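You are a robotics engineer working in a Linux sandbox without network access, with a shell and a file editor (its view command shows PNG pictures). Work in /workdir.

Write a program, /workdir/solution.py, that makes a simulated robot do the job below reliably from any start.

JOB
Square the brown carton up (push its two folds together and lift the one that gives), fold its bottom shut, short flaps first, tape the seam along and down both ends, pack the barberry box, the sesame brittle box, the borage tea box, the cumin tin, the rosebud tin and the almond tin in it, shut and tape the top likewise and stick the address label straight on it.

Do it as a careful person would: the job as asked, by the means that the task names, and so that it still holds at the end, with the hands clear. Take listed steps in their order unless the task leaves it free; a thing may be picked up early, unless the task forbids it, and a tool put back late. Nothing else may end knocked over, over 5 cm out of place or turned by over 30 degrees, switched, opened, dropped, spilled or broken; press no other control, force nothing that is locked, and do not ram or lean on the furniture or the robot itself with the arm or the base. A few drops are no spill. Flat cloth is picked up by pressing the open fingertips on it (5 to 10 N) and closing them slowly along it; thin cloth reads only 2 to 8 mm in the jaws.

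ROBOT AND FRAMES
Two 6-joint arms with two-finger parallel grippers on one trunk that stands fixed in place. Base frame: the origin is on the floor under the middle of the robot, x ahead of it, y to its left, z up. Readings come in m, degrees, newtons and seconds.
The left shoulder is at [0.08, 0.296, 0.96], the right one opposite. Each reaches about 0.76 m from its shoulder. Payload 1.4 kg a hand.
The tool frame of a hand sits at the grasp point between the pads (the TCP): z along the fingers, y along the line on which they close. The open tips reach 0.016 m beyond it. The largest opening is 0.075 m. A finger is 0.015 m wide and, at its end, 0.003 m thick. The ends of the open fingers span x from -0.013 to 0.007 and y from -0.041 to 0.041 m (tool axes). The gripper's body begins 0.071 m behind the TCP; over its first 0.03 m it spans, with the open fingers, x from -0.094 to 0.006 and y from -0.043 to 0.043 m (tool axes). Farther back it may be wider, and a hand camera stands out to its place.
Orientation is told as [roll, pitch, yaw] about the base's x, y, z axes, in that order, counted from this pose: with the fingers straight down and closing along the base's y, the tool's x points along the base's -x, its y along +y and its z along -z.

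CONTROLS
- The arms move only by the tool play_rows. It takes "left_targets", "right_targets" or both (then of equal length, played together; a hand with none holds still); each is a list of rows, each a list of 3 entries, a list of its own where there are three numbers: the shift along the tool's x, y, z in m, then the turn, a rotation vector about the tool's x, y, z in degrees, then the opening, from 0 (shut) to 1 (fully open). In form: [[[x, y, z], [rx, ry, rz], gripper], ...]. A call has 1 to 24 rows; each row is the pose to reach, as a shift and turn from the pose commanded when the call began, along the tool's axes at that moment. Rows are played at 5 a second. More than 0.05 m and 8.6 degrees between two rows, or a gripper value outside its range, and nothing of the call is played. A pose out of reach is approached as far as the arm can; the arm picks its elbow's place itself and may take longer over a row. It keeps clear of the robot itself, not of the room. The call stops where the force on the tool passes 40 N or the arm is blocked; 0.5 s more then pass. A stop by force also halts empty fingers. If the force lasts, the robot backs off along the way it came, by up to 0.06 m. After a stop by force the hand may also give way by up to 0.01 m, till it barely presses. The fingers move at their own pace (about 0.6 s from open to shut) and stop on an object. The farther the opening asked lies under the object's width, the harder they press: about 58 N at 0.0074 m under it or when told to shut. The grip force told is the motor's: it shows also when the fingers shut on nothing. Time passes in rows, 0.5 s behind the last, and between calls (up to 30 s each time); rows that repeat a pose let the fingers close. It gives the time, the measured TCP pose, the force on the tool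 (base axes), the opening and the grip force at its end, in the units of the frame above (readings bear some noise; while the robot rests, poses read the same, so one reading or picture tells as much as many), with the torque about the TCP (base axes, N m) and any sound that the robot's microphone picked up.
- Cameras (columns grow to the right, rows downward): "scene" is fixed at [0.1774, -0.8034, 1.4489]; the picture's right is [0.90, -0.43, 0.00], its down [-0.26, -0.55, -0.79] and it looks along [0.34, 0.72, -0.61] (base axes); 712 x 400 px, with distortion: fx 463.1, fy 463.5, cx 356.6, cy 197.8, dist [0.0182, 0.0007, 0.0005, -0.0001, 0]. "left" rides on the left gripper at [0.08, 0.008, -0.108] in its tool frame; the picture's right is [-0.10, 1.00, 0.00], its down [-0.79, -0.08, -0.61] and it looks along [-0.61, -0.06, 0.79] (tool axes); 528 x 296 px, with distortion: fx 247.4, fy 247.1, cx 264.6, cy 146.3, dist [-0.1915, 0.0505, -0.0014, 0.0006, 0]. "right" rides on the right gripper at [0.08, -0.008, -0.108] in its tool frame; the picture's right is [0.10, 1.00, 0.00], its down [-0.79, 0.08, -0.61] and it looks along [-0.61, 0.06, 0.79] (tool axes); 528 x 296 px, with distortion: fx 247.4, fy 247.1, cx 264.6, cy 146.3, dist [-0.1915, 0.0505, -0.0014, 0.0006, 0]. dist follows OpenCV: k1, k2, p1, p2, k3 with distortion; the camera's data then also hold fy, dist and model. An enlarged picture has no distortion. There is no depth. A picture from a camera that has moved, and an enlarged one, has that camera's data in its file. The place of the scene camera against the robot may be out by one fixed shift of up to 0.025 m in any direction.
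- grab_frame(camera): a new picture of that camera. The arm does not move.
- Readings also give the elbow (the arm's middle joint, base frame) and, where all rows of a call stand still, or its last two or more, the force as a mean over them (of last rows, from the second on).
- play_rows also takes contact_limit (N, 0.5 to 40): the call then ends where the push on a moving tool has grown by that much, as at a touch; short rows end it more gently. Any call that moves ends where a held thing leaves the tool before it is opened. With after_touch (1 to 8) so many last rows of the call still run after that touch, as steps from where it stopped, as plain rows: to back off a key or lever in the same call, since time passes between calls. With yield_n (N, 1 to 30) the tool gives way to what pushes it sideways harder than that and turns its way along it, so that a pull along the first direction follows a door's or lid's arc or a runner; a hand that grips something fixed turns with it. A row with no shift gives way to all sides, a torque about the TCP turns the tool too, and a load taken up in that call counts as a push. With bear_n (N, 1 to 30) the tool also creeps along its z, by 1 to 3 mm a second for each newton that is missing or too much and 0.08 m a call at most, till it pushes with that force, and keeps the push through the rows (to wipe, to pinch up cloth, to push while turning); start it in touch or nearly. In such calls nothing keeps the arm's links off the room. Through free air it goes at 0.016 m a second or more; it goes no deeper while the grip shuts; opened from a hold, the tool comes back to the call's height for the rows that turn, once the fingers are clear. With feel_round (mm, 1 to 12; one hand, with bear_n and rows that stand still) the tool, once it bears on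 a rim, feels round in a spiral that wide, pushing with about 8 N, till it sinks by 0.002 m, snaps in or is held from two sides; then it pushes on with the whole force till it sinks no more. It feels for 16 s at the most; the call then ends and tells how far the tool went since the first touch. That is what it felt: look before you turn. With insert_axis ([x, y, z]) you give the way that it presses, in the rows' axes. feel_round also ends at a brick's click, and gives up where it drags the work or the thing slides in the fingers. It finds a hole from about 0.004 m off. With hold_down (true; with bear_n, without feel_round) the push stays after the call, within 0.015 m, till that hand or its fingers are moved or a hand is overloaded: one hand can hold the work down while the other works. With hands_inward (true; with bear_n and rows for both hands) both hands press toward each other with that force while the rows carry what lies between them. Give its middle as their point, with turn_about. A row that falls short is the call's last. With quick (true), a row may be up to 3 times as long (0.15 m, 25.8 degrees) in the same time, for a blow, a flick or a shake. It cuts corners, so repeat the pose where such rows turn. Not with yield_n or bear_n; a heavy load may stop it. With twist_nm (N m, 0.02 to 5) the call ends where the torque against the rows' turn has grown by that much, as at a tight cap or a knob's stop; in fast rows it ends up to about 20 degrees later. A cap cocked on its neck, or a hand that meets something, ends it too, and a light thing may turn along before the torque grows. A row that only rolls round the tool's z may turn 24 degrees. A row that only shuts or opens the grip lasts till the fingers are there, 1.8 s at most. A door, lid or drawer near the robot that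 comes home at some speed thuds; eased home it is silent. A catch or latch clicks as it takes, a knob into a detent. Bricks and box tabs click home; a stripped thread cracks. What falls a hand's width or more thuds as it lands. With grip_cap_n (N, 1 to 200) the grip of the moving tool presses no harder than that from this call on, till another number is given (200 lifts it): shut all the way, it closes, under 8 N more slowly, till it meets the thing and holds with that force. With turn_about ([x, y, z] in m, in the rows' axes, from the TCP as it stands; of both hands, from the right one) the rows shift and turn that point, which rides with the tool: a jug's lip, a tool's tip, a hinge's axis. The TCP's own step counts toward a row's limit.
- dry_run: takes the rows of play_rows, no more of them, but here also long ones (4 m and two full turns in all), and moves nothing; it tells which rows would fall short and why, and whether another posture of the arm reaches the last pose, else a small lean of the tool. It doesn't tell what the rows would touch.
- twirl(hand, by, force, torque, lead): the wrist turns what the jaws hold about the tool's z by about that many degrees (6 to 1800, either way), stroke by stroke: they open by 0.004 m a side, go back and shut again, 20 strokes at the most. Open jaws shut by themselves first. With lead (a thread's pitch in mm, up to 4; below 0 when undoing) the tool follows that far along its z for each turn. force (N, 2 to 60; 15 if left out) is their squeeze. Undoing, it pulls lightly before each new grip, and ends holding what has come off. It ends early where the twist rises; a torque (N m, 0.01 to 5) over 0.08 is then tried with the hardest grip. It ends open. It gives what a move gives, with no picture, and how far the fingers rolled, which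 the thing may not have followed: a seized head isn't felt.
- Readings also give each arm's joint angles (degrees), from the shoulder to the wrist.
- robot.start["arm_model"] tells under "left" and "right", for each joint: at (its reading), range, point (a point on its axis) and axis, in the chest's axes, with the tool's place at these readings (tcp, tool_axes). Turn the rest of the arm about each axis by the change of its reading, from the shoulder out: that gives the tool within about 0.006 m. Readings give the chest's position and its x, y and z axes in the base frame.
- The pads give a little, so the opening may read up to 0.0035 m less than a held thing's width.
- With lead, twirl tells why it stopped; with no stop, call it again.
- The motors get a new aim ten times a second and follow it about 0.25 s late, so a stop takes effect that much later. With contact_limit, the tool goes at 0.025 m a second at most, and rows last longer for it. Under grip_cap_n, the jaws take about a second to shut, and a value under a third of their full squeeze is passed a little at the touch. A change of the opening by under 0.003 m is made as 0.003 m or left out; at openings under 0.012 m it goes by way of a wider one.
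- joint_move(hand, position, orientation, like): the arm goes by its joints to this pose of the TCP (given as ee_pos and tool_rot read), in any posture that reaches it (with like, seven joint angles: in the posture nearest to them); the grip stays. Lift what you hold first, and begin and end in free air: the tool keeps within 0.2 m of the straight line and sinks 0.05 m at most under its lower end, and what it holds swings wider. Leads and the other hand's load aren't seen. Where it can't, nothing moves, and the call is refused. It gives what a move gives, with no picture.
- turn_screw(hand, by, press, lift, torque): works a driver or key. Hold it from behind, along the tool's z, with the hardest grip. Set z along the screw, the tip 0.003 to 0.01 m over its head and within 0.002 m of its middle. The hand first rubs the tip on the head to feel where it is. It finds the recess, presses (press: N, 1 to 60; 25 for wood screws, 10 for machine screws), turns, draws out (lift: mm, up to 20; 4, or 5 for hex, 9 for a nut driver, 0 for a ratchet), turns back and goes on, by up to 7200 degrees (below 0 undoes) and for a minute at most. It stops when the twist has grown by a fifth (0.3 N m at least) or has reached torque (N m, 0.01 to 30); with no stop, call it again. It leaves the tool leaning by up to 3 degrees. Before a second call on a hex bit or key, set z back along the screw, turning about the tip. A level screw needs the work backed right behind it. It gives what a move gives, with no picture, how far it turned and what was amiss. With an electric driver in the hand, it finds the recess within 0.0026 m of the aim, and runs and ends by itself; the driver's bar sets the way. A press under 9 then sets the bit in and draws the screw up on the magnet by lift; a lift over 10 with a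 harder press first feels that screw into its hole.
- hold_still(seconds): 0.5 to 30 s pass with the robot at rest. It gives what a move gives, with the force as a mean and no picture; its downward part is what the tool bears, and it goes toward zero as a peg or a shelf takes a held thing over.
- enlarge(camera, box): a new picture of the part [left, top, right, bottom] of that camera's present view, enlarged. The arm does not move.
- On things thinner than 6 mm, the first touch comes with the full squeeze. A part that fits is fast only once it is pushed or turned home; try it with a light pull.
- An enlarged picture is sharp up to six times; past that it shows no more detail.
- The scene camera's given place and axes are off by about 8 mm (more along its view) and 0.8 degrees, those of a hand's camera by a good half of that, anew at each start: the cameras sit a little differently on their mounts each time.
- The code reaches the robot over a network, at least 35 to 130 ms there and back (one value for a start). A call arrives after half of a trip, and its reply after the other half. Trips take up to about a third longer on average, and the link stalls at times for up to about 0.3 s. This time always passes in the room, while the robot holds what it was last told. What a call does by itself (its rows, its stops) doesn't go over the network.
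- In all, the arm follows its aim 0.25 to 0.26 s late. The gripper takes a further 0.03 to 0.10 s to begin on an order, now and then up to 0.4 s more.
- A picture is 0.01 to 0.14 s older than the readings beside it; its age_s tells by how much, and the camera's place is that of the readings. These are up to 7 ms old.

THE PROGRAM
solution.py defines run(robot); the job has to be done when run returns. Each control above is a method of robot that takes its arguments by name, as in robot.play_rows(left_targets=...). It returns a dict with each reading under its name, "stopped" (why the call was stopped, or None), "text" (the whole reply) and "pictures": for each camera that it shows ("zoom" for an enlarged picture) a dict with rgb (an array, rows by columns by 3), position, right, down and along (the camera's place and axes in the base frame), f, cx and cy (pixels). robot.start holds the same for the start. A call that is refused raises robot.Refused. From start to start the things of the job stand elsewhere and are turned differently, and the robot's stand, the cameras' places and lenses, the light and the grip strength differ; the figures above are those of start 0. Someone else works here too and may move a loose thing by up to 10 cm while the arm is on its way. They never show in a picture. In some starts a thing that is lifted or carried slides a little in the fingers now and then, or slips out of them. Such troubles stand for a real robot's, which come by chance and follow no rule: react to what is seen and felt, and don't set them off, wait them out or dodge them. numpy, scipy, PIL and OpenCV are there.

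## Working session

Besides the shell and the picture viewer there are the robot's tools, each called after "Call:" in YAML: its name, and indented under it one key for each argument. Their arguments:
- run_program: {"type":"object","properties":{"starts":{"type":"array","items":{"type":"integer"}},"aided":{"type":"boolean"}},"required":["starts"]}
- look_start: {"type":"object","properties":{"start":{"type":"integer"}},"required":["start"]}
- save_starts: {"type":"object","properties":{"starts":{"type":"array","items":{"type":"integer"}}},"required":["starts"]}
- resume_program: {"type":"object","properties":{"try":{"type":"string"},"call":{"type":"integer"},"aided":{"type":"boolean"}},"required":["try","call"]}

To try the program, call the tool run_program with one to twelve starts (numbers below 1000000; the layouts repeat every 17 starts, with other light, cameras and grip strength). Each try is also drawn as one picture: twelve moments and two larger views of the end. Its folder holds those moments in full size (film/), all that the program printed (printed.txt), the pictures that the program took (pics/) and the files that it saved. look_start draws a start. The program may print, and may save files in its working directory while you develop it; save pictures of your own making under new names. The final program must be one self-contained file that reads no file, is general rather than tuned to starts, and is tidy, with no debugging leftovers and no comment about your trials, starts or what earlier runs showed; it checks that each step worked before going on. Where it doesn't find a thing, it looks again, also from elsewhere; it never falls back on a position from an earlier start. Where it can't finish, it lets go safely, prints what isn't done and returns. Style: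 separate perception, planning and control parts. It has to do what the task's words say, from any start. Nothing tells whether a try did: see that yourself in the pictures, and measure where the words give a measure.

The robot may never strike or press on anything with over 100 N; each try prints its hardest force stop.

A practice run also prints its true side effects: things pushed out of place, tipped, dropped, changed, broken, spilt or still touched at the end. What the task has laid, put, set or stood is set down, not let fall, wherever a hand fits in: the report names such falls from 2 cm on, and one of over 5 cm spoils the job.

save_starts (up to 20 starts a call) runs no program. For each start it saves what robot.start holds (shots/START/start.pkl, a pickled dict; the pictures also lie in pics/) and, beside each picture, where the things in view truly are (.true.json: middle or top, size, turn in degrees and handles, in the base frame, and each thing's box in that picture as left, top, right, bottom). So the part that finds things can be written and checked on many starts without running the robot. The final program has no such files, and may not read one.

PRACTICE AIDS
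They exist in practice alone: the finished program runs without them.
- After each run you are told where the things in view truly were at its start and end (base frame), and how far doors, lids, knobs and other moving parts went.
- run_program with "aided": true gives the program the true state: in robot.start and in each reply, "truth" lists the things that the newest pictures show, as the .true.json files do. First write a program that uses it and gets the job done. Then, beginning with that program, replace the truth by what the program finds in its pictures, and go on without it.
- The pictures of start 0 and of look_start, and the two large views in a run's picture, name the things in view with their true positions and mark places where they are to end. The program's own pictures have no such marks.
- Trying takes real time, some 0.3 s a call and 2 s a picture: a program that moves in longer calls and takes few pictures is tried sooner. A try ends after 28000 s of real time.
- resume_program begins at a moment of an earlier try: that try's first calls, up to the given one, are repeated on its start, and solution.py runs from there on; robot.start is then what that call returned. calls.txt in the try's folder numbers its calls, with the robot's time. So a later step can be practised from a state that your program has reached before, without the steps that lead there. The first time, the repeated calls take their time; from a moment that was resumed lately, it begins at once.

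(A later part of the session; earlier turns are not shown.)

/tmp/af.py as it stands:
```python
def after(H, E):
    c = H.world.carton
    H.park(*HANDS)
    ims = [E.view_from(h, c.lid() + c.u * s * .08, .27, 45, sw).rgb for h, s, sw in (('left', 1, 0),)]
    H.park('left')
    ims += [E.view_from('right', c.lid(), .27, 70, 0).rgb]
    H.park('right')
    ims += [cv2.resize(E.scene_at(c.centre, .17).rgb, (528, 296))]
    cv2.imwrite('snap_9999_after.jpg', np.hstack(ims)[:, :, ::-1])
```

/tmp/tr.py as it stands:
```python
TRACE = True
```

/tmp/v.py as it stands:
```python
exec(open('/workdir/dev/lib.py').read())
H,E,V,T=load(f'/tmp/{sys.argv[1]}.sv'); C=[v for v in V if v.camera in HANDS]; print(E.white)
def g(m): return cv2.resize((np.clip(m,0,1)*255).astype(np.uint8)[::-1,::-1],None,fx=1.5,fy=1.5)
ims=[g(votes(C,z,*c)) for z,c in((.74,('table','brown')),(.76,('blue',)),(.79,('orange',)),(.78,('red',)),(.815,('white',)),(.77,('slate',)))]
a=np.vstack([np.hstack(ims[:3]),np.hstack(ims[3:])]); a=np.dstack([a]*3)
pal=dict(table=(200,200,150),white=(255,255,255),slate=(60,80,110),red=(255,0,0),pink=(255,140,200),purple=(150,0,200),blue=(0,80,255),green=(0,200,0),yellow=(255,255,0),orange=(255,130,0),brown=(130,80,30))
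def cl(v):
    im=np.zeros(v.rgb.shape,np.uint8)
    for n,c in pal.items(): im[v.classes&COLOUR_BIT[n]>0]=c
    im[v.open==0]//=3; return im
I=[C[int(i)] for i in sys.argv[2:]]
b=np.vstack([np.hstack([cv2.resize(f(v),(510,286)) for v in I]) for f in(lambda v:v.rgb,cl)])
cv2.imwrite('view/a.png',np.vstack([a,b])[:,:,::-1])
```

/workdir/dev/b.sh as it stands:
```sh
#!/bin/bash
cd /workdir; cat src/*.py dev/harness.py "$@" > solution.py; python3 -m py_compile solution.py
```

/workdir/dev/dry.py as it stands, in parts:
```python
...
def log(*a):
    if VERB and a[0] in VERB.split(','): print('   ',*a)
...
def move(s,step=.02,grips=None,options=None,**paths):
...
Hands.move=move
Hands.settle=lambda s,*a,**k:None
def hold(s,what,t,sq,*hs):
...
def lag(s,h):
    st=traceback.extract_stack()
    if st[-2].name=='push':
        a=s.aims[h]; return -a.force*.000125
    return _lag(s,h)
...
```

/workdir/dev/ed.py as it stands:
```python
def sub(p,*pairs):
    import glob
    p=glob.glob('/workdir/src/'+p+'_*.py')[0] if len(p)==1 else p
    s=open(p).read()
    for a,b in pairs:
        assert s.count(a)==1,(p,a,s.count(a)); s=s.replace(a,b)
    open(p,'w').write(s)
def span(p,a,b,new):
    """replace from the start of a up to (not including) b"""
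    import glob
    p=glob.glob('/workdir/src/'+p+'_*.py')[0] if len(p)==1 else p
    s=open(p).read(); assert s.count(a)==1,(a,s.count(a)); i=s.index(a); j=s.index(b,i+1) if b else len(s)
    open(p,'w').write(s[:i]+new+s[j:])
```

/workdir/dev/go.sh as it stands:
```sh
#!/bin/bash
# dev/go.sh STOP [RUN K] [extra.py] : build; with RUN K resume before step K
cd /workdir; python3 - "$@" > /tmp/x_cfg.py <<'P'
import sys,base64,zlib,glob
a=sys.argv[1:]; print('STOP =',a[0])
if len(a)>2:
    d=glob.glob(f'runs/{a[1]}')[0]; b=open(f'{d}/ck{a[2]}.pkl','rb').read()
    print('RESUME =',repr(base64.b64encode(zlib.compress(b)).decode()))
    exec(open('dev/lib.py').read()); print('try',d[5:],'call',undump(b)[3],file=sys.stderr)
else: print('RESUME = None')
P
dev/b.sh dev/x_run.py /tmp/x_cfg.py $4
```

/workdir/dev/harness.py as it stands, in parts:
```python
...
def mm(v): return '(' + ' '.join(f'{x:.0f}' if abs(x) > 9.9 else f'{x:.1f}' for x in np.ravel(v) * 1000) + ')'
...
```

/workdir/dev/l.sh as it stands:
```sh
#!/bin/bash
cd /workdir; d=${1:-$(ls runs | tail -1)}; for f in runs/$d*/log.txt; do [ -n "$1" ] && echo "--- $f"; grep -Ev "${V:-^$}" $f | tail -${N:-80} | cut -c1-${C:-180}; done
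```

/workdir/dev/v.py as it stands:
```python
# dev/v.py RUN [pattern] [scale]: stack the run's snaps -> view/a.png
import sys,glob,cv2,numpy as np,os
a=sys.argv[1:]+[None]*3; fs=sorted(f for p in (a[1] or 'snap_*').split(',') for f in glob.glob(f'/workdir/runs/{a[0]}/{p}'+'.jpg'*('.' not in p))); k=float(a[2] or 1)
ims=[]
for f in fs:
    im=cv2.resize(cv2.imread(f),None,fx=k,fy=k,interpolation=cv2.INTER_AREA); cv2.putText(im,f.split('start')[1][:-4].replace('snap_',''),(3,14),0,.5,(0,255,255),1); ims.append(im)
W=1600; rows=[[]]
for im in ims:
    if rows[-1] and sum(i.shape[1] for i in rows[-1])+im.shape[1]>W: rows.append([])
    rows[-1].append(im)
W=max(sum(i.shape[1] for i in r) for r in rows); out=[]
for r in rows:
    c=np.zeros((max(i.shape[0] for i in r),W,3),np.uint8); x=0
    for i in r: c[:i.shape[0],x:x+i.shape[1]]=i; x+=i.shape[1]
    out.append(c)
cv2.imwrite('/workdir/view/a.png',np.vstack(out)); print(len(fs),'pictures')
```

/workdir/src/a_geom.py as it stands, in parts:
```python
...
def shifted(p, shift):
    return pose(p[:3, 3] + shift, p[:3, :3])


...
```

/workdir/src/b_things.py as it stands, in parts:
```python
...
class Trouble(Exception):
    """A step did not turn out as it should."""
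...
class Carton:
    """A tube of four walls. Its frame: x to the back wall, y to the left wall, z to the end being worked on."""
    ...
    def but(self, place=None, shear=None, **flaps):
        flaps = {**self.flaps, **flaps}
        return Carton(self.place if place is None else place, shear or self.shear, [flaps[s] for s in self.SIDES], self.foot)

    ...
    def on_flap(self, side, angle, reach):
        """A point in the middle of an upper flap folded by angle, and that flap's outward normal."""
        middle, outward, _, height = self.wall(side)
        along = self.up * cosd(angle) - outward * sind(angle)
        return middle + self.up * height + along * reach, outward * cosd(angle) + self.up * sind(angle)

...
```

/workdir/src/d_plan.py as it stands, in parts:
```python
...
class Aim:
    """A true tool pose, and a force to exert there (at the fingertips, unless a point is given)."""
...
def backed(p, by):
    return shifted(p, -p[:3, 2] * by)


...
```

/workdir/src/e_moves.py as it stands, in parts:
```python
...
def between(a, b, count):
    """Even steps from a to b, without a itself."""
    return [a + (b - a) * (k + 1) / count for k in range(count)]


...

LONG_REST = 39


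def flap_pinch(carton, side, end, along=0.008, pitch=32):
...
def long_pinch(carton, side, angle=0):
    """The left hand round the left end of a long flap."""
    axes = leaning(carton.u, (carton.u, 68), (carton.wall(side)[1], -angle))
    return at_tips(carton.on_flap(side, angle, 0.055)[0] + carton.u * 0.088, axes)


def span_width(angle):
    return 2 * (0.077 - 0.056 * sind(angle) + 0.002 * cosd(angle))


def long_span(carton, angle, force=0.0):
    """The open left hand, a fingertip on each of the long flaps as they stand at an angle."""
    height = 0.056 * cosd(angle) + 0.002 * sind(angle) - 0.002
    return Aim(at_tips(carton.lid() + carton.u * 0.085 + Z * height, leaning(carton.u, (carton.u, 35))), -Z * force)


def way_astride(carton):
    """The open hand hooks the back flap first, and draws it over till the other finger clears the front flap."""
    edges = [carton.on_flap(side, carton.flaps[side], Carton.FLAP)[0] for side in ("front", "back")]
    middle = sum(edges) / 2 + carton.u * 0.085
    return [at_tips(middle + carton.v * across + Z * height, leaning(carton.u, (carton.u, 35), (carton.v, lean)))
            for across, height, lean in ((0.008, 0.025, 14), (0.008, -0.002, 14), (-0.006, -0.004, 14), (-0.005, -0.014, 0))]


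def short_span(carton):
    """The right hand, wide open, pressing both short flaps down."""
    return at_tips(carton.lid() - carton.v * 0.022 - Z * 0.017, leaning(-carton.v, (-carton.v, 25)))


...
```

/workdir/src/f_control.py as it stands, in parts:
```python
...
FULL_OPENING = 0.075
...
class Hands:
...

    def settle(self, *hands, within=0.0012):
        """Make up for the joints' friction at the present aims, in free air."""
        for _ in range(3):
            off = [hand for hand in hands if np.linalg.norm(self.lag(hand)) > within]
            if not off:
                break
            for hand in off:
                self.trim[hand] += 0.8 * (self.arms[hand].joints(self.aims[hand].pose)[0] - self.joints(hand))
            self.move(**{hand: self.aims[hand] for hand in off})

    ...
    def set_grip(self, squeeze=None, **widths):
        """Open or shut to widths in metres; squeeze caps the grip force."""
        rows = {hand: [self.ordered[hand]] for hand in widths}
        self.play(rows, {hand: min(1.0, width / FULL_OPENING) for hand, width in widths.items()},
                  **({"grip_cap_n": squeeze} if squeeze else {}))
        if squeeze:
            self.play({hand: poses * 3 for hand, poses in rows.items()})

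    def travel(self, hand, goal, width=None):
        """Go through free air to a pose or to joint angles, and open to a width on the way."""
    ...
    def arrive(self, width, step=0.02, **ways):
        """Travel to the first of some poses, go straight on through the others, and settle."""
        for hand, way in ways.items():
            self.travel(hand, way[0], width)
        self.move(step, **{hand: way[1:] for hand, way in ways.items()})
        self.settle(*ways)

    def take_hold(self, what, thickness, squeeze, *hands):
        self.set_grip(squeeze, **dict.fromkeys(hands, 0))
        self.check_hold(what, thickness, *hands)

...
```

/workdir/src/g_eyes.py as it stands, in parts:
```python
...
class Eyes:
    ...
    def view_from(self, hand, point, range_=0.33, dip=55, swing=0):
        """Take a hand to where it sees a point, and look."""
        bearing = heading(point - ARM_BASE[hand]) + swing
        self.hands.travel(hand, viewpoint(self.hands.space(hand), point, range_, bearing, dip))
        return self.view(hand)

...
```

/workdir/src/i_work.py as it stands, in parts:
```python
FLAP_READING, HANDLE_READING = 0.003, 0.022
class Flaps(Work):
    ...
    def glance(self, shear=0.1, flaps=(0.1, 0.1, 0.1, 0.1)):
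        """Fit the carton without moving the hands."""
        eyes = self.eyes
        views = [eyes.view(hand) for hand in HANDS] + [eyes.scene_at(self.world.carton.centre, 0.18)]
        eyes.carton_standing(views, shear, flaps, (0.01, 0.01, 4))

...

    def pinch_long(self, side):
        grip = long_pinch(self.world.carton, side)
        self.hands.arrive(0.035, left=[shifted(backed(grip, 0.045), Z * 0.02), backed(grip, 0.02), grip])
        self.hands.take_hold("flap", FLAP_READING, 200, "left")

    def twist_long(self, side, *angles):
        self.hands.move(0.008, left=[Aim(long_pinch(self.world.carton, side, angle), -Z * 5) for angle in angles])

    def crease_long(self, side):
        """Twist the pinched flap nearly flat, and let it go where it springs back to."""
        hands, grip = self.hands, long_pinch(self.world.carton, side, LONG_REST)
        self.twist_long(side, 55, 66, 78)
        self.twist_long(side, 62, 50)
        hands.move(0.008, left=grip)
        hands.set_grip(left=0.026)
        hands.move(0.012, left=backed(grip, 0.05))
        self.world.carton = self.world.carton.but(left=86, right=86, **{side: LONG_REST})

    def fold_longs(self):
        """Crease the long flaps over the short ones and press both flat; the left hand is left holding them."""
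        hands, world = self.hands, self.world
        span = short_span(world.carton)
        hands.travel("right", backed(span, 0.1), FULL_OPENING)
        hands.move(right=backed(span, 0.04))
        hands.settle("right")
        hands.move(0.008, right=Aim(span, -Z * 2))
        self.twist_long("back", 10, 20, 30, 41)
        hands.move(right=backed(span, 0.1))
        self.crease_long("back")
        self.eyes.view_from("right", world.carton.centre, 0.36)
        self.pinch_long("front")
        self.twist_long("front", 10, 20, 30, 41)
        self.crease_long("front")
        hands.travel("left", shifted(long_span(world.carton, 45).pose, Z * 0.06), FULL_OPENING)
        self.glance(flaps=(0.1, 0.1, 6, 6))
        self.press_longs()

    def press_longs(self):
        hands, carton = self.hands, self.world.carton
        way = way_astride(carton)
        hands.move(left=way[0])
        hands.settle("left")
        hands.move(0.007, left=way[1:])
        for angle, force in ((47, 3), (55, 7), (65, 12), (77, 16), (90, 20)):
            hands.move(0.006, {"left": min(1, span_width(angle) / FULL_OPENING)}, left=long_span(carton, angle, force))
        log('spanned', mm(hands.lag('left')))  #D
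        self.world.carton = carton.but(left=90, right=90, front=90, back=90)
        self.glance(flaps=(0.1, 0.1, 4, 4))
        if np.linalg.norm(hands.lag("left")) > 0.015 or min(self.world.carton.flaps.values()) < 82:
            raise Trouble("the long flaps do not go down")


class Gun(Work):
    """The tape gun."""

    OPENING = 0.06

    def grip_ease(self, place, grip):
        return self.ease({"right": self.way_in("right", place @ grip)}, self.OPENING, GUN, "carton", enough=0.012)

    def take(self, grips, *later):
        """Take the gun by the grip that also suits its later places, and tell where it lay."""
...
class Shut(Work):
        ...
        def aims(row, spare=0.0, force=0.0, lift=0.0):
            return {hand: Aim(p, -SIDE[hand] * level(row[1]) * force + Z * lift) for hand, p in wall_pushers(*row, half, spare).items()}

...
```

View /workdir/view/a.png

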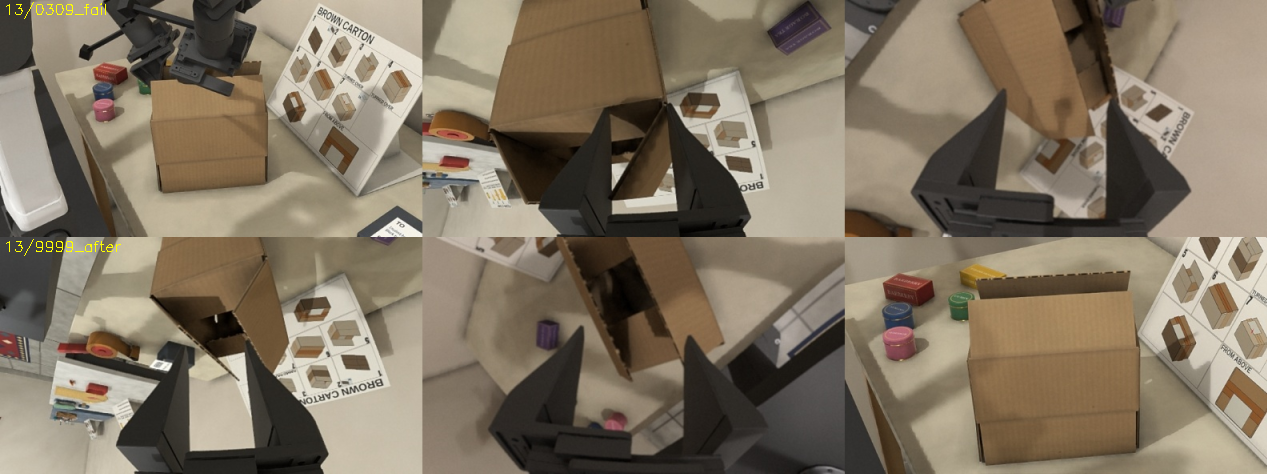

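```bash
cd /workdir && cat > /tmp/e.py <<'E'
exec(open('dev/ed.py').read())
sub('i',('self.twist_long(side, 55, 66, 78)\n','self.twist_long(side, 55, 66, 78)\n        hands.wait(4)\n'),
('        hands.move(0.007, left=way[1:])\n','        for p in way[1:]:\n            hands.move(0.007, left=p)\n'))
sub('f',('    def settle(self','''    def wait(self, seconds):
        self.take(self.robot.hold_still(seconds=seconds))

    def settle(self'''))
E
python3 /tmp/e.py; dev/go.sh 7 '070*' 6 /tmp/tr.py; cp runs/076_start13/ov_0293_carton.jpg /tmp/o.jpg; python3 -c "
import cv2; cv2.imwrite('view/a.png',cv2.resize(cv2.imread('/tmp/o.jpg'),None,fx=1.5,fy=1.5))"
```

```text
try 070_start13 call 263
```

View /workdir/view/a.png

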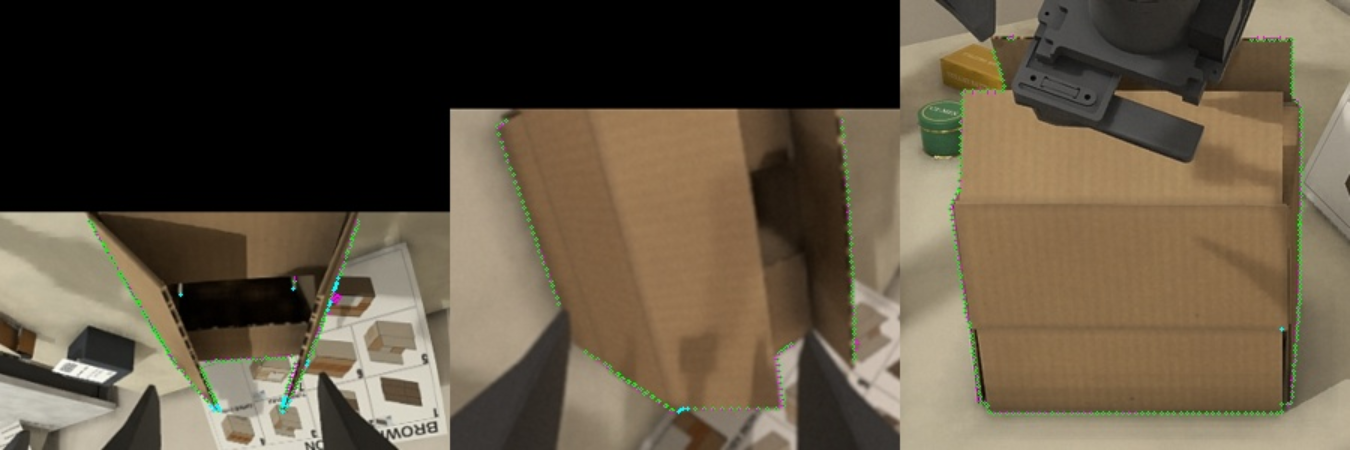

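Call:
resume_program:
  try: "070_start13"
  call: 263
  aided: true

```text
start 13: the program ran to its end; ended at 565 s after 87 calls; force stops 0; side effects: pc carton back bottom is still touched; pc carton front bottom is still touched; picture: runs/077_start13/film.png
truly, at the start (base frame, m): brown carton middle [0.398, 0.084, 0.742], turned -90.0 degrees; barberry box middle [0.627, 0.404, 0.758], turned -34.0 degrees; brown carton inside top [0.353, 0.084, 0.818], turned -90.0 degrees; sesame brittle box middle [0.387, 0.292, 0.755], turned 38.0 degrees; borage tea box middle [0.587, 0.266, 0.76], turned -62.0 degrees; cumin tin middle [0.424, 0.397, 0.759], turned -56.0 degrees; rosebud tin middle [0.282, 0.316, 0.76], turned 137.0 degrees; almond tin middle [0.305, 0.409, 0.76], turned -60.0 degrees; address label middle [0.558, -0.449, 0.815], turned -81.0 degrees; brown carton back bottom flap middle [0.308, -0.065, 0.751], turned to 0.0 degrees (shut 90.0, open 0.0); brown carton right bottom flap middle [0.311, -0.1, 0.744], turned to -0.0 degrees (shut 90.0, open 0.0); brown carton front bottom flap middle [0.309, 0.085, 0.742], turned to 0.0 degrees (shut 90.0, open 0.0); brown carton left bottom flap middle [0.313, 0.12, 0.748], turned to 0.0 degrees (shut 90.0, open 0.0); brown carton back wall middle [0.397, -0.066, 0.751], turned to 178.0 degrees (shut 90.0, open 0.0); brown carton right wall middle [0.396, -0.101, 0.744], turned to 2.0 degrees (shut 90.0, open 0.0); brown carton left wall middle [0.398, 0.119, 0.748], turned to 2.0 degrees (shut 90.0, open 0.0)
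truly, at the end (base frame, m): brown carton middle [0.405, -0.063, 0.866], turned -28.0 degrees; barberry box middle [0.355, 0.523, 0.758], turned -54.0 degrees; brown carton inside top [0.441, 0.004, 0.911], turned -28.0 degrees; borage tea box middle [0.587, 0.266, 0.76], turned -62.0 degrees; cumin tin middle [0.424, 0.397, 0.759], turned -56.0 degrees; rosebud tin middle [0.282, 0.316, 0.76], turned 137.0 degrees; almond tin middle [0.305, 0.409, 0.76], turned -60.0 degrees; address label middle [0.558, -0.449, 0.815], turned -81.0 degrees; brown carton left bottom flap middle [0.378, 0.036, 0.913], turned to 90.0 degrees (shut 90.0, open 0.0); brown carton left wall middle [0.345, 0.056, 0.866], turned to 87.6 degrees (shut 90.0, open 0.0); brown carton back bottom flap middle [0.464, 0.035, 0.917], turned to 90.3 degrees (shut 90.0, open 0.0); brown carton front bottom flap middle [0.423, -0.03, 0.917], turned to 90.3 degrees (shut 90.0, open 0.0); brown carton back wall middle [0.483, 0.069, 0.866], turned to 92.4 degrees (shut 90.0, open 0.0); brown carton left top flap middle [0.344, 0.056, 0.782], turned to -1.3 degrees (shut 90.0, open 0.0); brown carton right bottom flap middle [0.509, -0.031, 0.913], turned to 90.0 degrees (shut 90.0, open 0.0); brown carton front top flap middle [0.405, -0.062, 0.778], turned to 1.7 degrees (shut 90.0, open 0.0)
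truly, parts that move: brown carton back bottom flap turns from 90 (shut) to 0 (open) degrees: 0 at the start, 0 to 90.3 on the way, 90.3 at the end; brown carton right bottom flap turns from 90 (shut) to 0 (open) degrees: -0 at the start, -0 to 101.5 on the way, 90 at the end; brown carton front bottom flap turns from 90 (shut) to 0 (open) degrees: 0 at the start, -1.5 to 90.3 on the way, 90.3 at the end; brown carton left bottom flap turns from 90 (shut) to 0 (open) degrees: 0 at the start, 0 to 101.1 on the way, 90 at the end; brown carton back wall turns from 90 (shut) to 0 (open) degrees: 178 at the start, 90.4 to 178 on the way, 92.4 at the end; brown carton right wall turns from 90 (shut) to 0 (open) degrees: 2 at the start, 2 to 87.4 on the way, 87.4 at the end; brown carton left wall turns from 90 (shut) to 0 (open) degrees: 2 at the start, 2 to 89.6 on the way, 87.6 at the end; brown carton left top flap turns from 90 (shut) to 0 (open) degrees: -1.3 at the start, -1.3 to -1.3 on the way, -1.3 at the end
```

```bash
cd /workdir && N=18 dev/l.sh | cut -c1-130; sed -n '/^def outline/,/^def fit_thing/p' src/c_see.py
```

```text
[316]   crease_long:2210 L(-1.4 -1.7 0.3) C(445 6.0 911) y-30 t90 sh88 b:88,88,40,34 t:-1,-,-,-
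[318]   crease_long:2211 L(-1.4 -1.8 0.2) C(445 6.0 911) y-30 t90 sh88 b:88,88,40,34 t:-1,-,-,-
[320]   crease_long:2212 L(-0.3 1.3 -0.8) C(445 6.0 911) y-30 t90 sh88 b:88,88,40,34 t:-1,-,-,-
[322]   fold_longs:2230 L(-0.5 -0.7 -0.9) C(445 6.0 911) y-30 t90 sh88 b:88,88,40,34 t:-1,-,-,-
[325] FIT (457 4.6) [149.7  87.4  86.   86.   38.8  35. ] moved (0.8 4.9) n513 s0.92 err (8.9 -0.1 0.5) -0.3d
[327]   press_longs:2237 L(-0.0 0.2 1.7) C(445 6.0 911) y-30 t90 sh88 b:88,88,40,34 t:-1,-,-,-
[329]   press_longs:2238 L(0.6 0.5 1.0) C(445 6.0 911) y-30 t90 sh88 b:88,88,40,34 t:-1,-,-,-
[331]   press_longs:2238 L(0.0 -0.3 0.7) C(445 6.0 911) y-30 t90 sh88 b:88,88,40,34 t:-1,-,-,-
[333]   press_longs:2240 L(-0.5 0.1 -2.4) C(445 6.0 911) y-30 t90 sh88 b:88,88,40,34 t:-1,-,-,-
[335]   press_longs:2240 L(-2.1 -1.8 -2.6) C(442 4.0 911) y-29 t90 sh88 b:88,88,40,38 t:-1,-,-,-
[337]   press_longs:2240 L(-1.6 1.2 -6.9) C(442 3.0 911) y-29 t90 sh88 b:88,88,42,38 t:-1,-,-,-
[339]   press_longs:2242 L(0.1 2.4 -2.1) C(442 3.0 911) y-29 t90 sh88 b:88,88,51,44 t:-1,-,-,-
[341]   press_longs:2242 L(1.9 -1.7 3.8) C(442 3.0 911) y-29 t90 sh88 b:89,88,66,54 t:-1,-,-,-
[343]   press_longs:2242 L(2.4 -2.6 5.1) C(441 4.0 911) y-29 t90 sh88 b:89,89,77,69 t:-1,-,-,-
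[345]   press_longs:2242 L(3.0 -4.2 8.9) C(441 4.0 911) y-28 t90 sh88 b:90,90,90,90 t:-1,-,-,-
[347]   press_longs:2242 L(4.6 -4.9 1.2) C(441 4.0 911) y-28 t90 sh88 b:90,90,90,90 t:-1,-,-,-
[347] spanned (4.6 -4.9 1.2)
[350] FIT (452 1.6) [152.   87.4  90.   90.   93.2  93.4] moved (-4.4 -3.0) n437 s0.87 err (8.1 -1.7 0.5) -0.0d
def outline(view, solids, reach, others=()):
    """Seek the solids' outline within reach pixels. Rows: corner, corner, share, normal (2), where found, whether found."""
    corners = corners_of(solids)
    ends = np.cumsum([len(UNIT_DRUM if s.round else UNIT_BLOCK) for s in solids])
    groups = np.split(np.arange(len(corners)), ends[:-1])
    bodies = [corners[group] for group in groups] + [s.corners() for s in others]
    every = [*solids, *others]
    colours = [s.colour for s in every]
    hulls, depths = [view.hull(body) for body in bodies], [view.local(body)[:, 2] for body in bodies]
    rows, pixel = [np.zeros((0, 7))], 1 / view.focal[0]
    for k, (group, (order, flat)) in enumerate(zip(groups, hulls)):
        if colours[k] is None or depths[k].min() < 0.02 or len(order) < 3:
            continue
        lengths = np.linalg.norm(np.roll(flat, -1, 0) - flat, axis=1) / pixel
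        stops = np.cumsum(lengths)
        marks = np.arange(1, stops[-1], max(4, stops[-1] / 120))
        edge = np.searchsorted(stops, marks)
        share = 1 - (stops[edge] - marks) / lengths[edge]
        a, b = group[order[edge]], group[np.roll(order, -1)[edge]]
        points = corners[a] + (corners[b] - corners[a]) * share[:, None]
        pixels, local = view.project(points), view.local(points)
        along = view.project(points + (corners[b] - corners[a]) * 1e-3) - pixels
        normals = along[:, ::-1] * vec(1, -1) / (np.linalg.norm(along, axis=1, keepdims=True) + 1e-12)
        at, keep = local[:, :2] / local[:, 2:], view.within(pixels, 4)
        for j, (_, other) in enumerate(hulls):
            if j != k and len(other) > 2 and depths[j].min() > 0.01 and keep.any():
                if colours[j] == colours[k]:
                    keep &= (depth_inside(other, at + normals * 0.7 * pixel) < 0) & (depth_inside(other, at + normals * 6 * pixel) < 0)
                else:
                    keep &= (depth_inside(other, at) < -2 * pixel) | ~every[j].hides(view.place[:3, 3], points)
        for other, depth in view.screens:
            if len(other) > 2 and keep.any():
                keep &= (depth_inside(other, at) < -5 * pixel) | (local[:, 2] < depth)
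        if keep.any():
            rows.append(np.column_stack([a[keep], b[keep], share[keep], normals[keep],
                                         *find_edges(view, colours[k], pixels[keep], normals[keep], reach)]))
    return np.vstack(rows)


def find_edges(view, colour, pixels, normals, reach):
    """Where a colour ends along each normal, as a coordinate along that normal, and whether it does."""
    steps = np.arange(-reach - 4, reach + 5)
    lines = pixels[:, None] + normals[:, None] * steps[:, None]
    inside = (sample(view.classes, lines) & COLOUR_BIT[colour] > 0).astype(float)
    score = ndimage.correlate1d(inside, vec(1, 1, 1, 0, -1, -1, -1) / 3, axis=1)[:, 4:-4]
    best, row = np.argmax(score - 0.3 * np.abs(steps[4:-4]) / reach, axis=1), np.arange(len(pixels))
    red, green, blue = np.moveaxis(sample(view.rgb, lines, cv2.INTER_LINEAR) / view.white, 2, 0)
    hue = sum(COLOURS[colour][:2]) / 2
    tint = blue if colour == "white" else (red - green) * cosd(hue) + (blue - green) * sind(hue)
    near = ndimage.gaussian_filter1d(tint, 0.7, axis=1)[row[:, None], best[:, None] + np.arange(1, 8)]
    fall = np.maximum(near[:, :-1] - near[:, 1:], 0) ** 2 + 1e-9
    edge = pixels + normals * (best - reach + fall @ np.arange(-2.5, 3) / fall.sum(1))[:, None]
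    return np.sum(edge * normals, axis=1), (score[row, best] > 0.6) & view.within(edge, 3)


def misses(view, corners, rows, place=None):
    """How far an outline lies from its edges in the picture, in milliradians."""
    a, b = corners[rows[:, 0].astype(int)], corners[rows[:, 1].astype(int)]
    pixels = view.project(a + (b - a) * rows[:, 2:3], place)
    return (np.sum(pixels * rows[:, 3:5], axis=1) - rows[:, 5]) * 1000 / view.focal[0]


class Fit:
    """A shape, solids(values), fitted to its outline in some views. spread is how far the guess may be off."""

    def __init__(self, solids, guess, spread, views, reaches=(0.03, 0.015, 0.008, 0.005), others=()):
        guess, spread = np.asarray(guess, float), np.asarray(spread, float)
        x = np.zeros(len(guess))
        ranges = [max(0.1, np.linalg.norm(view.local(corners_of(solids(guess)).mean(0)))) for view in views]
        for reach in reaches:
            shape = solids(guess + x * spread)
            rows = [outline(view, shape, int(np.clip(reach / far * view.focal[0], 3, 60)), others) for view, far in zip(views, ranges)]
            found = [r[r[:, 6] > 0] for r in rows]

            def residuals(y):
                corners = corners_of(solids(guess + y * spread))
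                return np.concatenate([misses(view, corners, r) * far for view, r, far in zip(views, found, ranges)])

            x, doubt = robust_fit(residuals, x, reach * 300, weight=0.05)
        self.values, self.doubt = guess + x * spread, doubt * spread
        self.count = int(np.sum(np.abs(residuals(x)) < 3))
        self.share = self.count / max(1, sum(map(len, rows)))

    def good(self, share=0.55, count=25):
        return self.share >= share and self.count >= count


def shift_and_turn(place, values):
    return turned_about(shifted(place, vec(values[0], values[1], 0)), place[:3, 3] + vec(values[0], values[1], 0), Z, values[2])


def fit_thing(name, place, views, spread=(0.02, 0.02, 20), others=(), **options):
```

```bash
cd /workdir && N=100 dev/l.sh | sed -n '8,28p' | cut -c1-110
```

```text
[277]   twist_long:2202 L(2.4 -1.2 0.4) C(445 1.0 911) y-30 t90 sh87 b:101,101,-0,39 t:-,-,0,-
[279]   fold_longs:2224 R(1.0 -3.3 5.2) C(445 1.0 911) y-30 t90 sh87 b:101,101,-2,39 t:-1,-,-,-
[281]   twist_long:2202 L(-0.0 -1.7 -0.5) C(446 0.0 911) y-31 t90 sh87 b:88,89,-1,77 t:-1,-,-,-
[284]   twist_long:2202 L(3.1 0.5 2.5) C(444 -1.0 911) y-31 t90 sh87 b:85,89,-1,50 t:-1,-,-,-
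[286]   crease_long:2210 L(2.4 -0.9 2.2) C(444 1.0 912) y-31 t90 sh87 b:83,89,-1,40 t:-1,-,-,-
[288]   crease_long:2211 L(2.1 -0.5 1.6) C(444 1.0 911) y-31 t90 sh87 b:83,89,-1,40 t:-1,-,-,-
[290]   crease_long:2212 L(-1.6 -0.4 -3.0) C(444 1.0 911) y-31 t90 sh87 b:83,89,-1,40 t:-1,-,-,-
[292]   view_from:1660 R(-0.0 -1.5 2.0) C(444 1.0 911) y-31 t90 sh87 b:83,89,-1,40 t:-1,-,-,0
[295]   pinch_long:2198 L(-2.6 -0.2 -1.9) C(444 1.0 911) y-31 t90 sh87 b:83,89,-1,40 t:-1,-,-,-
[297]   pinch_long:2198 L(1.4 -0.8 2.8) C(444 1.0 911) y-31 t90 sh87 b:83,89,-1,40 t:-1,-,-,-
[299]   pinch_long:2198 L(0.4 3.0 -1.7) C(444 1.0 911) y-31 t90 sh87 b:83,89,-1,40 t:-1,-,-,-
[301]   pinch_long:2198 L(-2.2 -0.3 -0.9) C(444 1.0 911) y-31 t90 sh87 b:83,89,-1,40 t:-1,-,-,-
[303]   pinch_long:2198 L(-1.0 0.4 -0.8) C(444 1.0 911) y-31 t90 sh87 b:83,89,-1,40 t:-1,-,-,-
[305]   pinch_long:2199 L(-0.8 0.6 -0.8) C(445 4.0 911) y-31 t90 sh87 b:83,89,-0,40 t:-1,-,-,-
[307]   pinch_long:2199 L(-0.8 0.6 -0.8) C(445 4.0 911) y-31 t90 sh87 b:83,89,0,40 t:-1,-,-,-
[309]   twist_long:2202 L(0.1 -0.1 -2.0) C(444 5.0 912) y-31 t90 sh90 b:86,86,40,34 t:-1,-,-,-
[311]   twist_long:2202 L(-1.2 -0.6 -1.0) C(445 5.0 911) y-30 t90 sh89 b:89,89,78,34 t:-1,-,-,-
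[314]   twist_long:2202 L(-0.8 -2.1 0.1) C(444 7.0 911) y-30 t90 sh88 b:88,88,51,34 t:-1,-,-,-
[316]   crease_long:2210 L(-1.4 -1.7 0.3) C(445 6.0 911) y-30 t90 sh88 b:88,88,40,34 t:-1,-,-,-
[318]   crease_long:2211 L(-1.4 -1.8 0.2) C(445 6.0 911) y-30 t90 sh88 b:88,88,40,34 t:-1,-,-,-
[320]   crease_long:2212 L(-0.3 1.3 -0.8) C(445 6.0 911) y-30 t90 sh88 b:88,88,40,34 t:-1,-,-,-
```

```bash
cd /workdir && cat > /tmp/e.py <<'E'
exec(open('dev/ed.py').read())
span('i','    def pinch_long(self','class Gun(Work)','''    def pinch_long(self, side):
        grip = long_pinch(self.world.carton, side, self.world.carton.flaps[side])
        self.hands.arrive(0.035, left=[shifted(backed(grip, 0.045), Z * 0.02), backed(grip, 0.02), grip])
        self.hands.take_hold("flap", FLAP_READING, 200, "left")

    def twist_long(self, side, angle, down=5):
        carton = self.world.carton
        self.hands.move(0.008, left=[Aim(long_pinch(carton, side, a), -Z * down) for a in between(carton.flaps[side], angle, 4)])
        self.world.carton = carton.but(**{side: angle})

    def crease_long(self, side):
        """Twist the pinched flap nearly flat, and let it go where it springs back to."""
        self.twist_long(side, 78)
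        self.hands.wait(4)
        self.twist_long(side, 44, 1)
        self.hands.set_grip(left=0.026)
        self.hands.move(0.012, left=backed(self.hands.aims["left"].pose, 0.05))
        self.world.carton = self.world.carton.but(left=87, right=87, **{side: 40})

    def fold_longs(self):
        """Crease the long flaps over the short ones, until the open hand fits over both."""
        hands, world = self.hands, self.world
        span = short_span(world.carton)
        hands.travel("right", backed(span, 0.1), FULL_OPENING)
        hands.move(right=backed(span, 0.04))
        hands.settle("right")
        hands.move(0.008, right=Aim(span, -Z * 2))
        self.twist_long("back", 41)
        hands.move(right=backed(span, 0.1))
        self.crease_long("back")
        self.eyes.view_from("right", world.carton.centre, 0.36)
        for _ in range(4):
            side = min(("front", "back"), key=world.carton.flaps.get)
            self.pinch_long(side)
            self.crease_long(side)
            hands.travel("left", shifted(long_span(world.carton, 45).pose, Z * 0.06), FULL_OPENING)
            self.glance(flaps=(0.1, 0.1, 6, 6))
            if math.dist(*long_edges(world.carton)) < 0.061:
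                return self.press_longs()
        raise Trouble("the long flaps spring back too far")

    def press_longs(self):
        """Press both long flaps flat; the left hand is left holding them."""
        hands, carton = self.hands, self.world.carton
        aside = carton.v * ((sum(long_edges(carton)) / 2 - carton.centre) @ carton.v)
        hands.move(left=shifted(long_span(carton, 45).pose, Z * 0.03 + aside))
        hands.settle("left")
        hands.move(0.006, left=shifted(long_span(carton, 45).pose, aside))
        for angle, force in ((48, 3), (55, 7), (65, 12), (77, 16), (90, 20)):
            hands.move(0.006, {"left": min(1, span_width(angle) / FULL_OPENING)}, left=long_span(carton, angle, force))
        log('spanned', mm(hands.lag('left')))  #D
        self.world.carton = carton.but(left=90, right=90, front=90, back=90)
        if np.linalg.norm(hands.lag("left")) > 0.015:
            raise Trouble("the long flaps do not go down")
        self.glance()


''')
span('e','def way_astride(','def short_span(','''def long_edges(carton):
    return [carton.on_flap(side, carton.flaps[side], Carton.FLAP)[0] for side in ("front", "back")]


''')
sub('e',('LONG_REST = 39\n\n',''))
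E
python3 /tmp/e.py; python3 dev/dry.py 5 8 13 2>&1 | tail -8; dev/go.sh 8 '070*' 6 /tmp/af.py
```

```text
    ~~~~~~~~~~~~~~~~^^^^^^^^
  File "/workdir/src/i_work.py", line 133, in crease_long
    self.hands.wait(4)
    ~~~~~~~~~~~~~~~^^^
  File "/workdir/src/f_control.py", line 127, in wait
    self.take(self.robot.hold_still(seconds=seconds))
              ^^^^^^^^^^^^^^^^^^^^^
AttributeError: 'int' object has no attribute 'hold_still'try 070_start13 call 263
```

```bash
cd /workdir && sed -i 's/^Hands.settle=lambda/Hands.wait=Hands.settle=lambda/' dev/dry.py && python3 dev/dry.py 5 8 13 2>&1 | tail -8
```

```text
13 5s calls 107   7: tape:255 arms 9
```

Call:
resume_program:
  try: "070_start13"
  call: 263
  aided: true

```text
start 13: the program ran to its end; ended at 696 s after 115 calls; force stops 0; side effects: none; picture: runs/078_start13/film.png
truly, at the start (base frame, m): brown carton middle [0.398, 0.084, 0.742], turned -90.0 degrees; barberry box middle [0.627, 0.404, 0.758], turned -34.0 degrees; brown carton inside top [0.353, 0.084, 0.818], turned -90.0 degrees; sesame brittle box middle [0.387, 0.292, 0.755], turned 38.0 degrees; borage tea box middle [0.587, 0.266, 0.76], turned -62.0 degrees; cumin tin middle [0.424, 0.397, 0.759], turned -56.0 degrees; rosebud tin middle [0.282, 0.316, 0.76], turned 137.0 degrees; almond tin middle [0.305, 0.409, 0.76], turned -60.0 degrees; address label middle [0.558, -0.449, 0.815], turned -81.0 degrees; brown carton back bottom flap middle [0.308, -0.065, 0.751], turned to 0.0 degrees (shut 90.0, open 0.0); brown carton right bottom flap middle [0.311, -0.1, 0.744], turned to -0.0 degrees (shut 90.0, open 0.0); brown carton front bottom flap middle [0.309, 0.085, 0.742], turned to 0.0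 degrees (shut 90.0, open 0.0); brown carton left bottom flap middle [0.313, 0.12, 0.748], turned to 0.0 degrees (shut 90.0, open 0.0); brown carton back wall middle [0.397, -0.066, 0.751], turned to 178.0 degrees (shut 90.0, open 0.0); brown carton right wall middle [0.396, -0.101, 0.744], turned to 2.0 degrees (shut 90.0, open 0.0); brown carton left wall middle [0.398, 0.119, 0.748], turned to 2.0 degrees (shut 90.0, open 0.0)
truly, at the end (base frame, m): brown carton middle [0.407, -0.062, 0.866], turned -30.0 degrees; barberry box middle [0.355, 0.523, 0.758], turned -54.0 degrees; brown carton inside top [0.446, 0.005, 0.911], turned -30.0 degrees; sesame brittle box middle [0.504, 0.5, 0.755], turned 114.0 degrees; borage tea box middle [0.587, 0.266, 0.76], turned -62.0 degrees; cumin tin middle [0.424, 0.397, 0.759], turned -56.0 degrees; rosebud tin middle [0.282, 0.316, 0.76], turned 137.0 degrees; almond tin middle [0.305, 0.409, 0.76], turned -60.0 degrees; address label middle [0.558, -0.449, 0.815], turned -81.0 degrees; red tape gun middle [0.309, -0.549, 0.769], turned 35.0 degrees
truly, parts that move: brown carton back bottom flap turns from 90 (shut) to 0 (open) degrees: 0 at the start, 0 to 90.3 on the way, 90.3 at the end; brown carton right bottom flap turns from 90 (shut) to 0 (open) degrees: -0 at the start, -0 to 103.6 on the way, 90 at the end; brown carton front bottom flap turns from 90 (shut) to 0 (open) degrees: 0 at the start, -1.5 to 90.3 on the way, 90.3 at the end; brown carton left bottom flap turns from 90 (shut) to 0 (open) degrees: 0 at the start, 0 to 102.8 on the way, 90 at the end; brown carton back wall turns from 90 (shut) to 0 (open) degrees: 178 at the start, 91.4 to 178 on the way, 92.6 at the end; brown carton right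 wall turns from 90 (shut) to 0 (open) degrees: 2 at the start, 2 to 87.4 on the way, 87.4 at the end; brown carton left wall turns from 90 (shut) to 0 (open) degrees: 2 at the start, 2 to 88.6 on the way, 87.4 at the end; brown carton left top flap turns from 90 (shut) to 0 (open) degrees: -1.3 at the start, -1.3 to -1.3 on the way, -1.3 at the end
```

```bash
cd /workdir && N=60 dev/l.sh | cut -c1-130; python3 dev/v.py '078*' 'snap_*' 0.8
```

```text
[263] == 6 fold the long bottom flaps t=477
[293] FIT (458 2.9) [149.2  87.4  87.   87.   42.5  39. ] moved (2.5 3.1) n509 s0.93 err (9.0 0.6 0.5) 0.2d
[303] spanned (3.9 -6.1 0.5)
[306] FIT (458 3.4) [149.7  87.4  90.   90.   90.   90. ] moved (-0.7 0.5) n398 s0.87 err (9.0 -1.3 0.5) -0.3d
[306] == 7 tape the bottom t=556
[308] SPOT True tape 8,-2,-0.5d
[310] SPOT True tape 8,-3,-0.6d
[320] roll (-138 -55) (0, 0, 0) (-3.3 3.3 4.1)
[321] roll (-138 -55) (0, 0, 0) (-2.3 2.8 2.5) 
[322] roll (-126 -55) (0, 5.5, 0) (-0.3 2.2 -1.0) heard: rip
[323] roll (-126 -43) (0, 5.5, 0) (-0.9 2.1 2.3) 
[324] roll (-126 -32) (0, 5.5, 0) (-0.9 0.8 0.5) heard: rip
[325] roll (-126 -20) (0, 5.5, 0) (-0.4 1.0 -2.4) heard: rip
[326] roll (-126 -8.0) (0, 5.5, 0) (-0.7 -0.7 -2.7) 
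[327] roll (-126 2.0) (0, 3, 0) (-18 -4.1 -7.2) heard: rip
[328] roll (-123 12) (0, 1, 0) (-21 0.9 3.5) 
[329] roll (-113 17) (0, 0, 0) (-3.4 0.5 5.2) 
[330] roll (-102 15) (0, 0, 1) (-1.2 0.3 6.0) 
[331] roll (-100 12) (0, 0, 9) (0.6 0.3 2.8) 
[332] roll (-83 12) (0, 0, 9) (15 -2.2 2.6) 
[333] roll (-67 12) (0, 0, 9) (17 -4.2 2.5) heard: rip
[334] roll (-50 12) (0, 0, 9) (10 -3.2 2.4) heard: rip
[335] roll (-33 12) (0, 0, 9) (5.2 -1.3 2.4) heard: rip
[336] roll (-17 12) (0, 0, 9) (1.6 -0.3 2.3) heard: rip
[337] roll (0.0 12) (0, 0, 9) (1.8 -0.9 2.4) heard: rip
[340] roll (14 12) (8.571428571428573, 0, 8) (-7.6 -0.4 2.4) heard: rip
[341] roll (29 12) (17.142857142857146, 0, 8) (-5.1 1.7 2.2) heard: rip
[342] roll (43 12) (25.71428571428572, 0, 8) (-3.7 1.3 1.6) heard: rip
[343] roll (57 12) (34.28571428571429, 0, 8) (-6.4 2.5 1.1) heard: rip
[344] roll (71 12) (42.857142857142854, 0, 8) (-3.1 2.7 0.0) 
[345] roll (86 12) (51.42857142857144, 0, 8) (-1.8 2.2 0.1) heard: rip
[346] roll (100 12) (54, 0, 8) (1.0 2.1 0.3) heard: rip
[347] roll (110 14) (54, 0, 1) (-3.0 -0.3 2.9) 
[348] roll (124 14) (54, 0, 0) (-5.4 -4.4 -2.2) 
[349] roll (131 -2.0) (54, 0, 0) (-2.2 -4.2 -4.9) 
[350] roll (131 -17) (54, 0, 0) (-2.1 -3.0 -2.3) 
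[351] roll (126 -19) (54, -2, 0) (0.1 -1.0 -0.6) 
[352] roll (126 -20) (52, -5.5, 0) (2.2 -1.3 -2.6) heard: rip
[353] roll (126 -33) (52, -5.5, 0) (2.0 -2.6 -11) 
[354] roll (126 -45) (52, -5.5, 0) (1.9 -2.8 -7.7) heard: rip
[355] roll (126 -58) (52, -5.5, 0) (2.1 -3.2 -4.4) heard: rip
[356] roll (126 -58) (46, -5.5, 0) (1.9 -3.9 1.4)
[357] roll (126 -58) (40, -5.5, 0) (2.2 -4.6 1.9) heard: snap
[358] roll (151 -55) (40, 0, 0) (1.0 7.3 12) 
2 pictures
```

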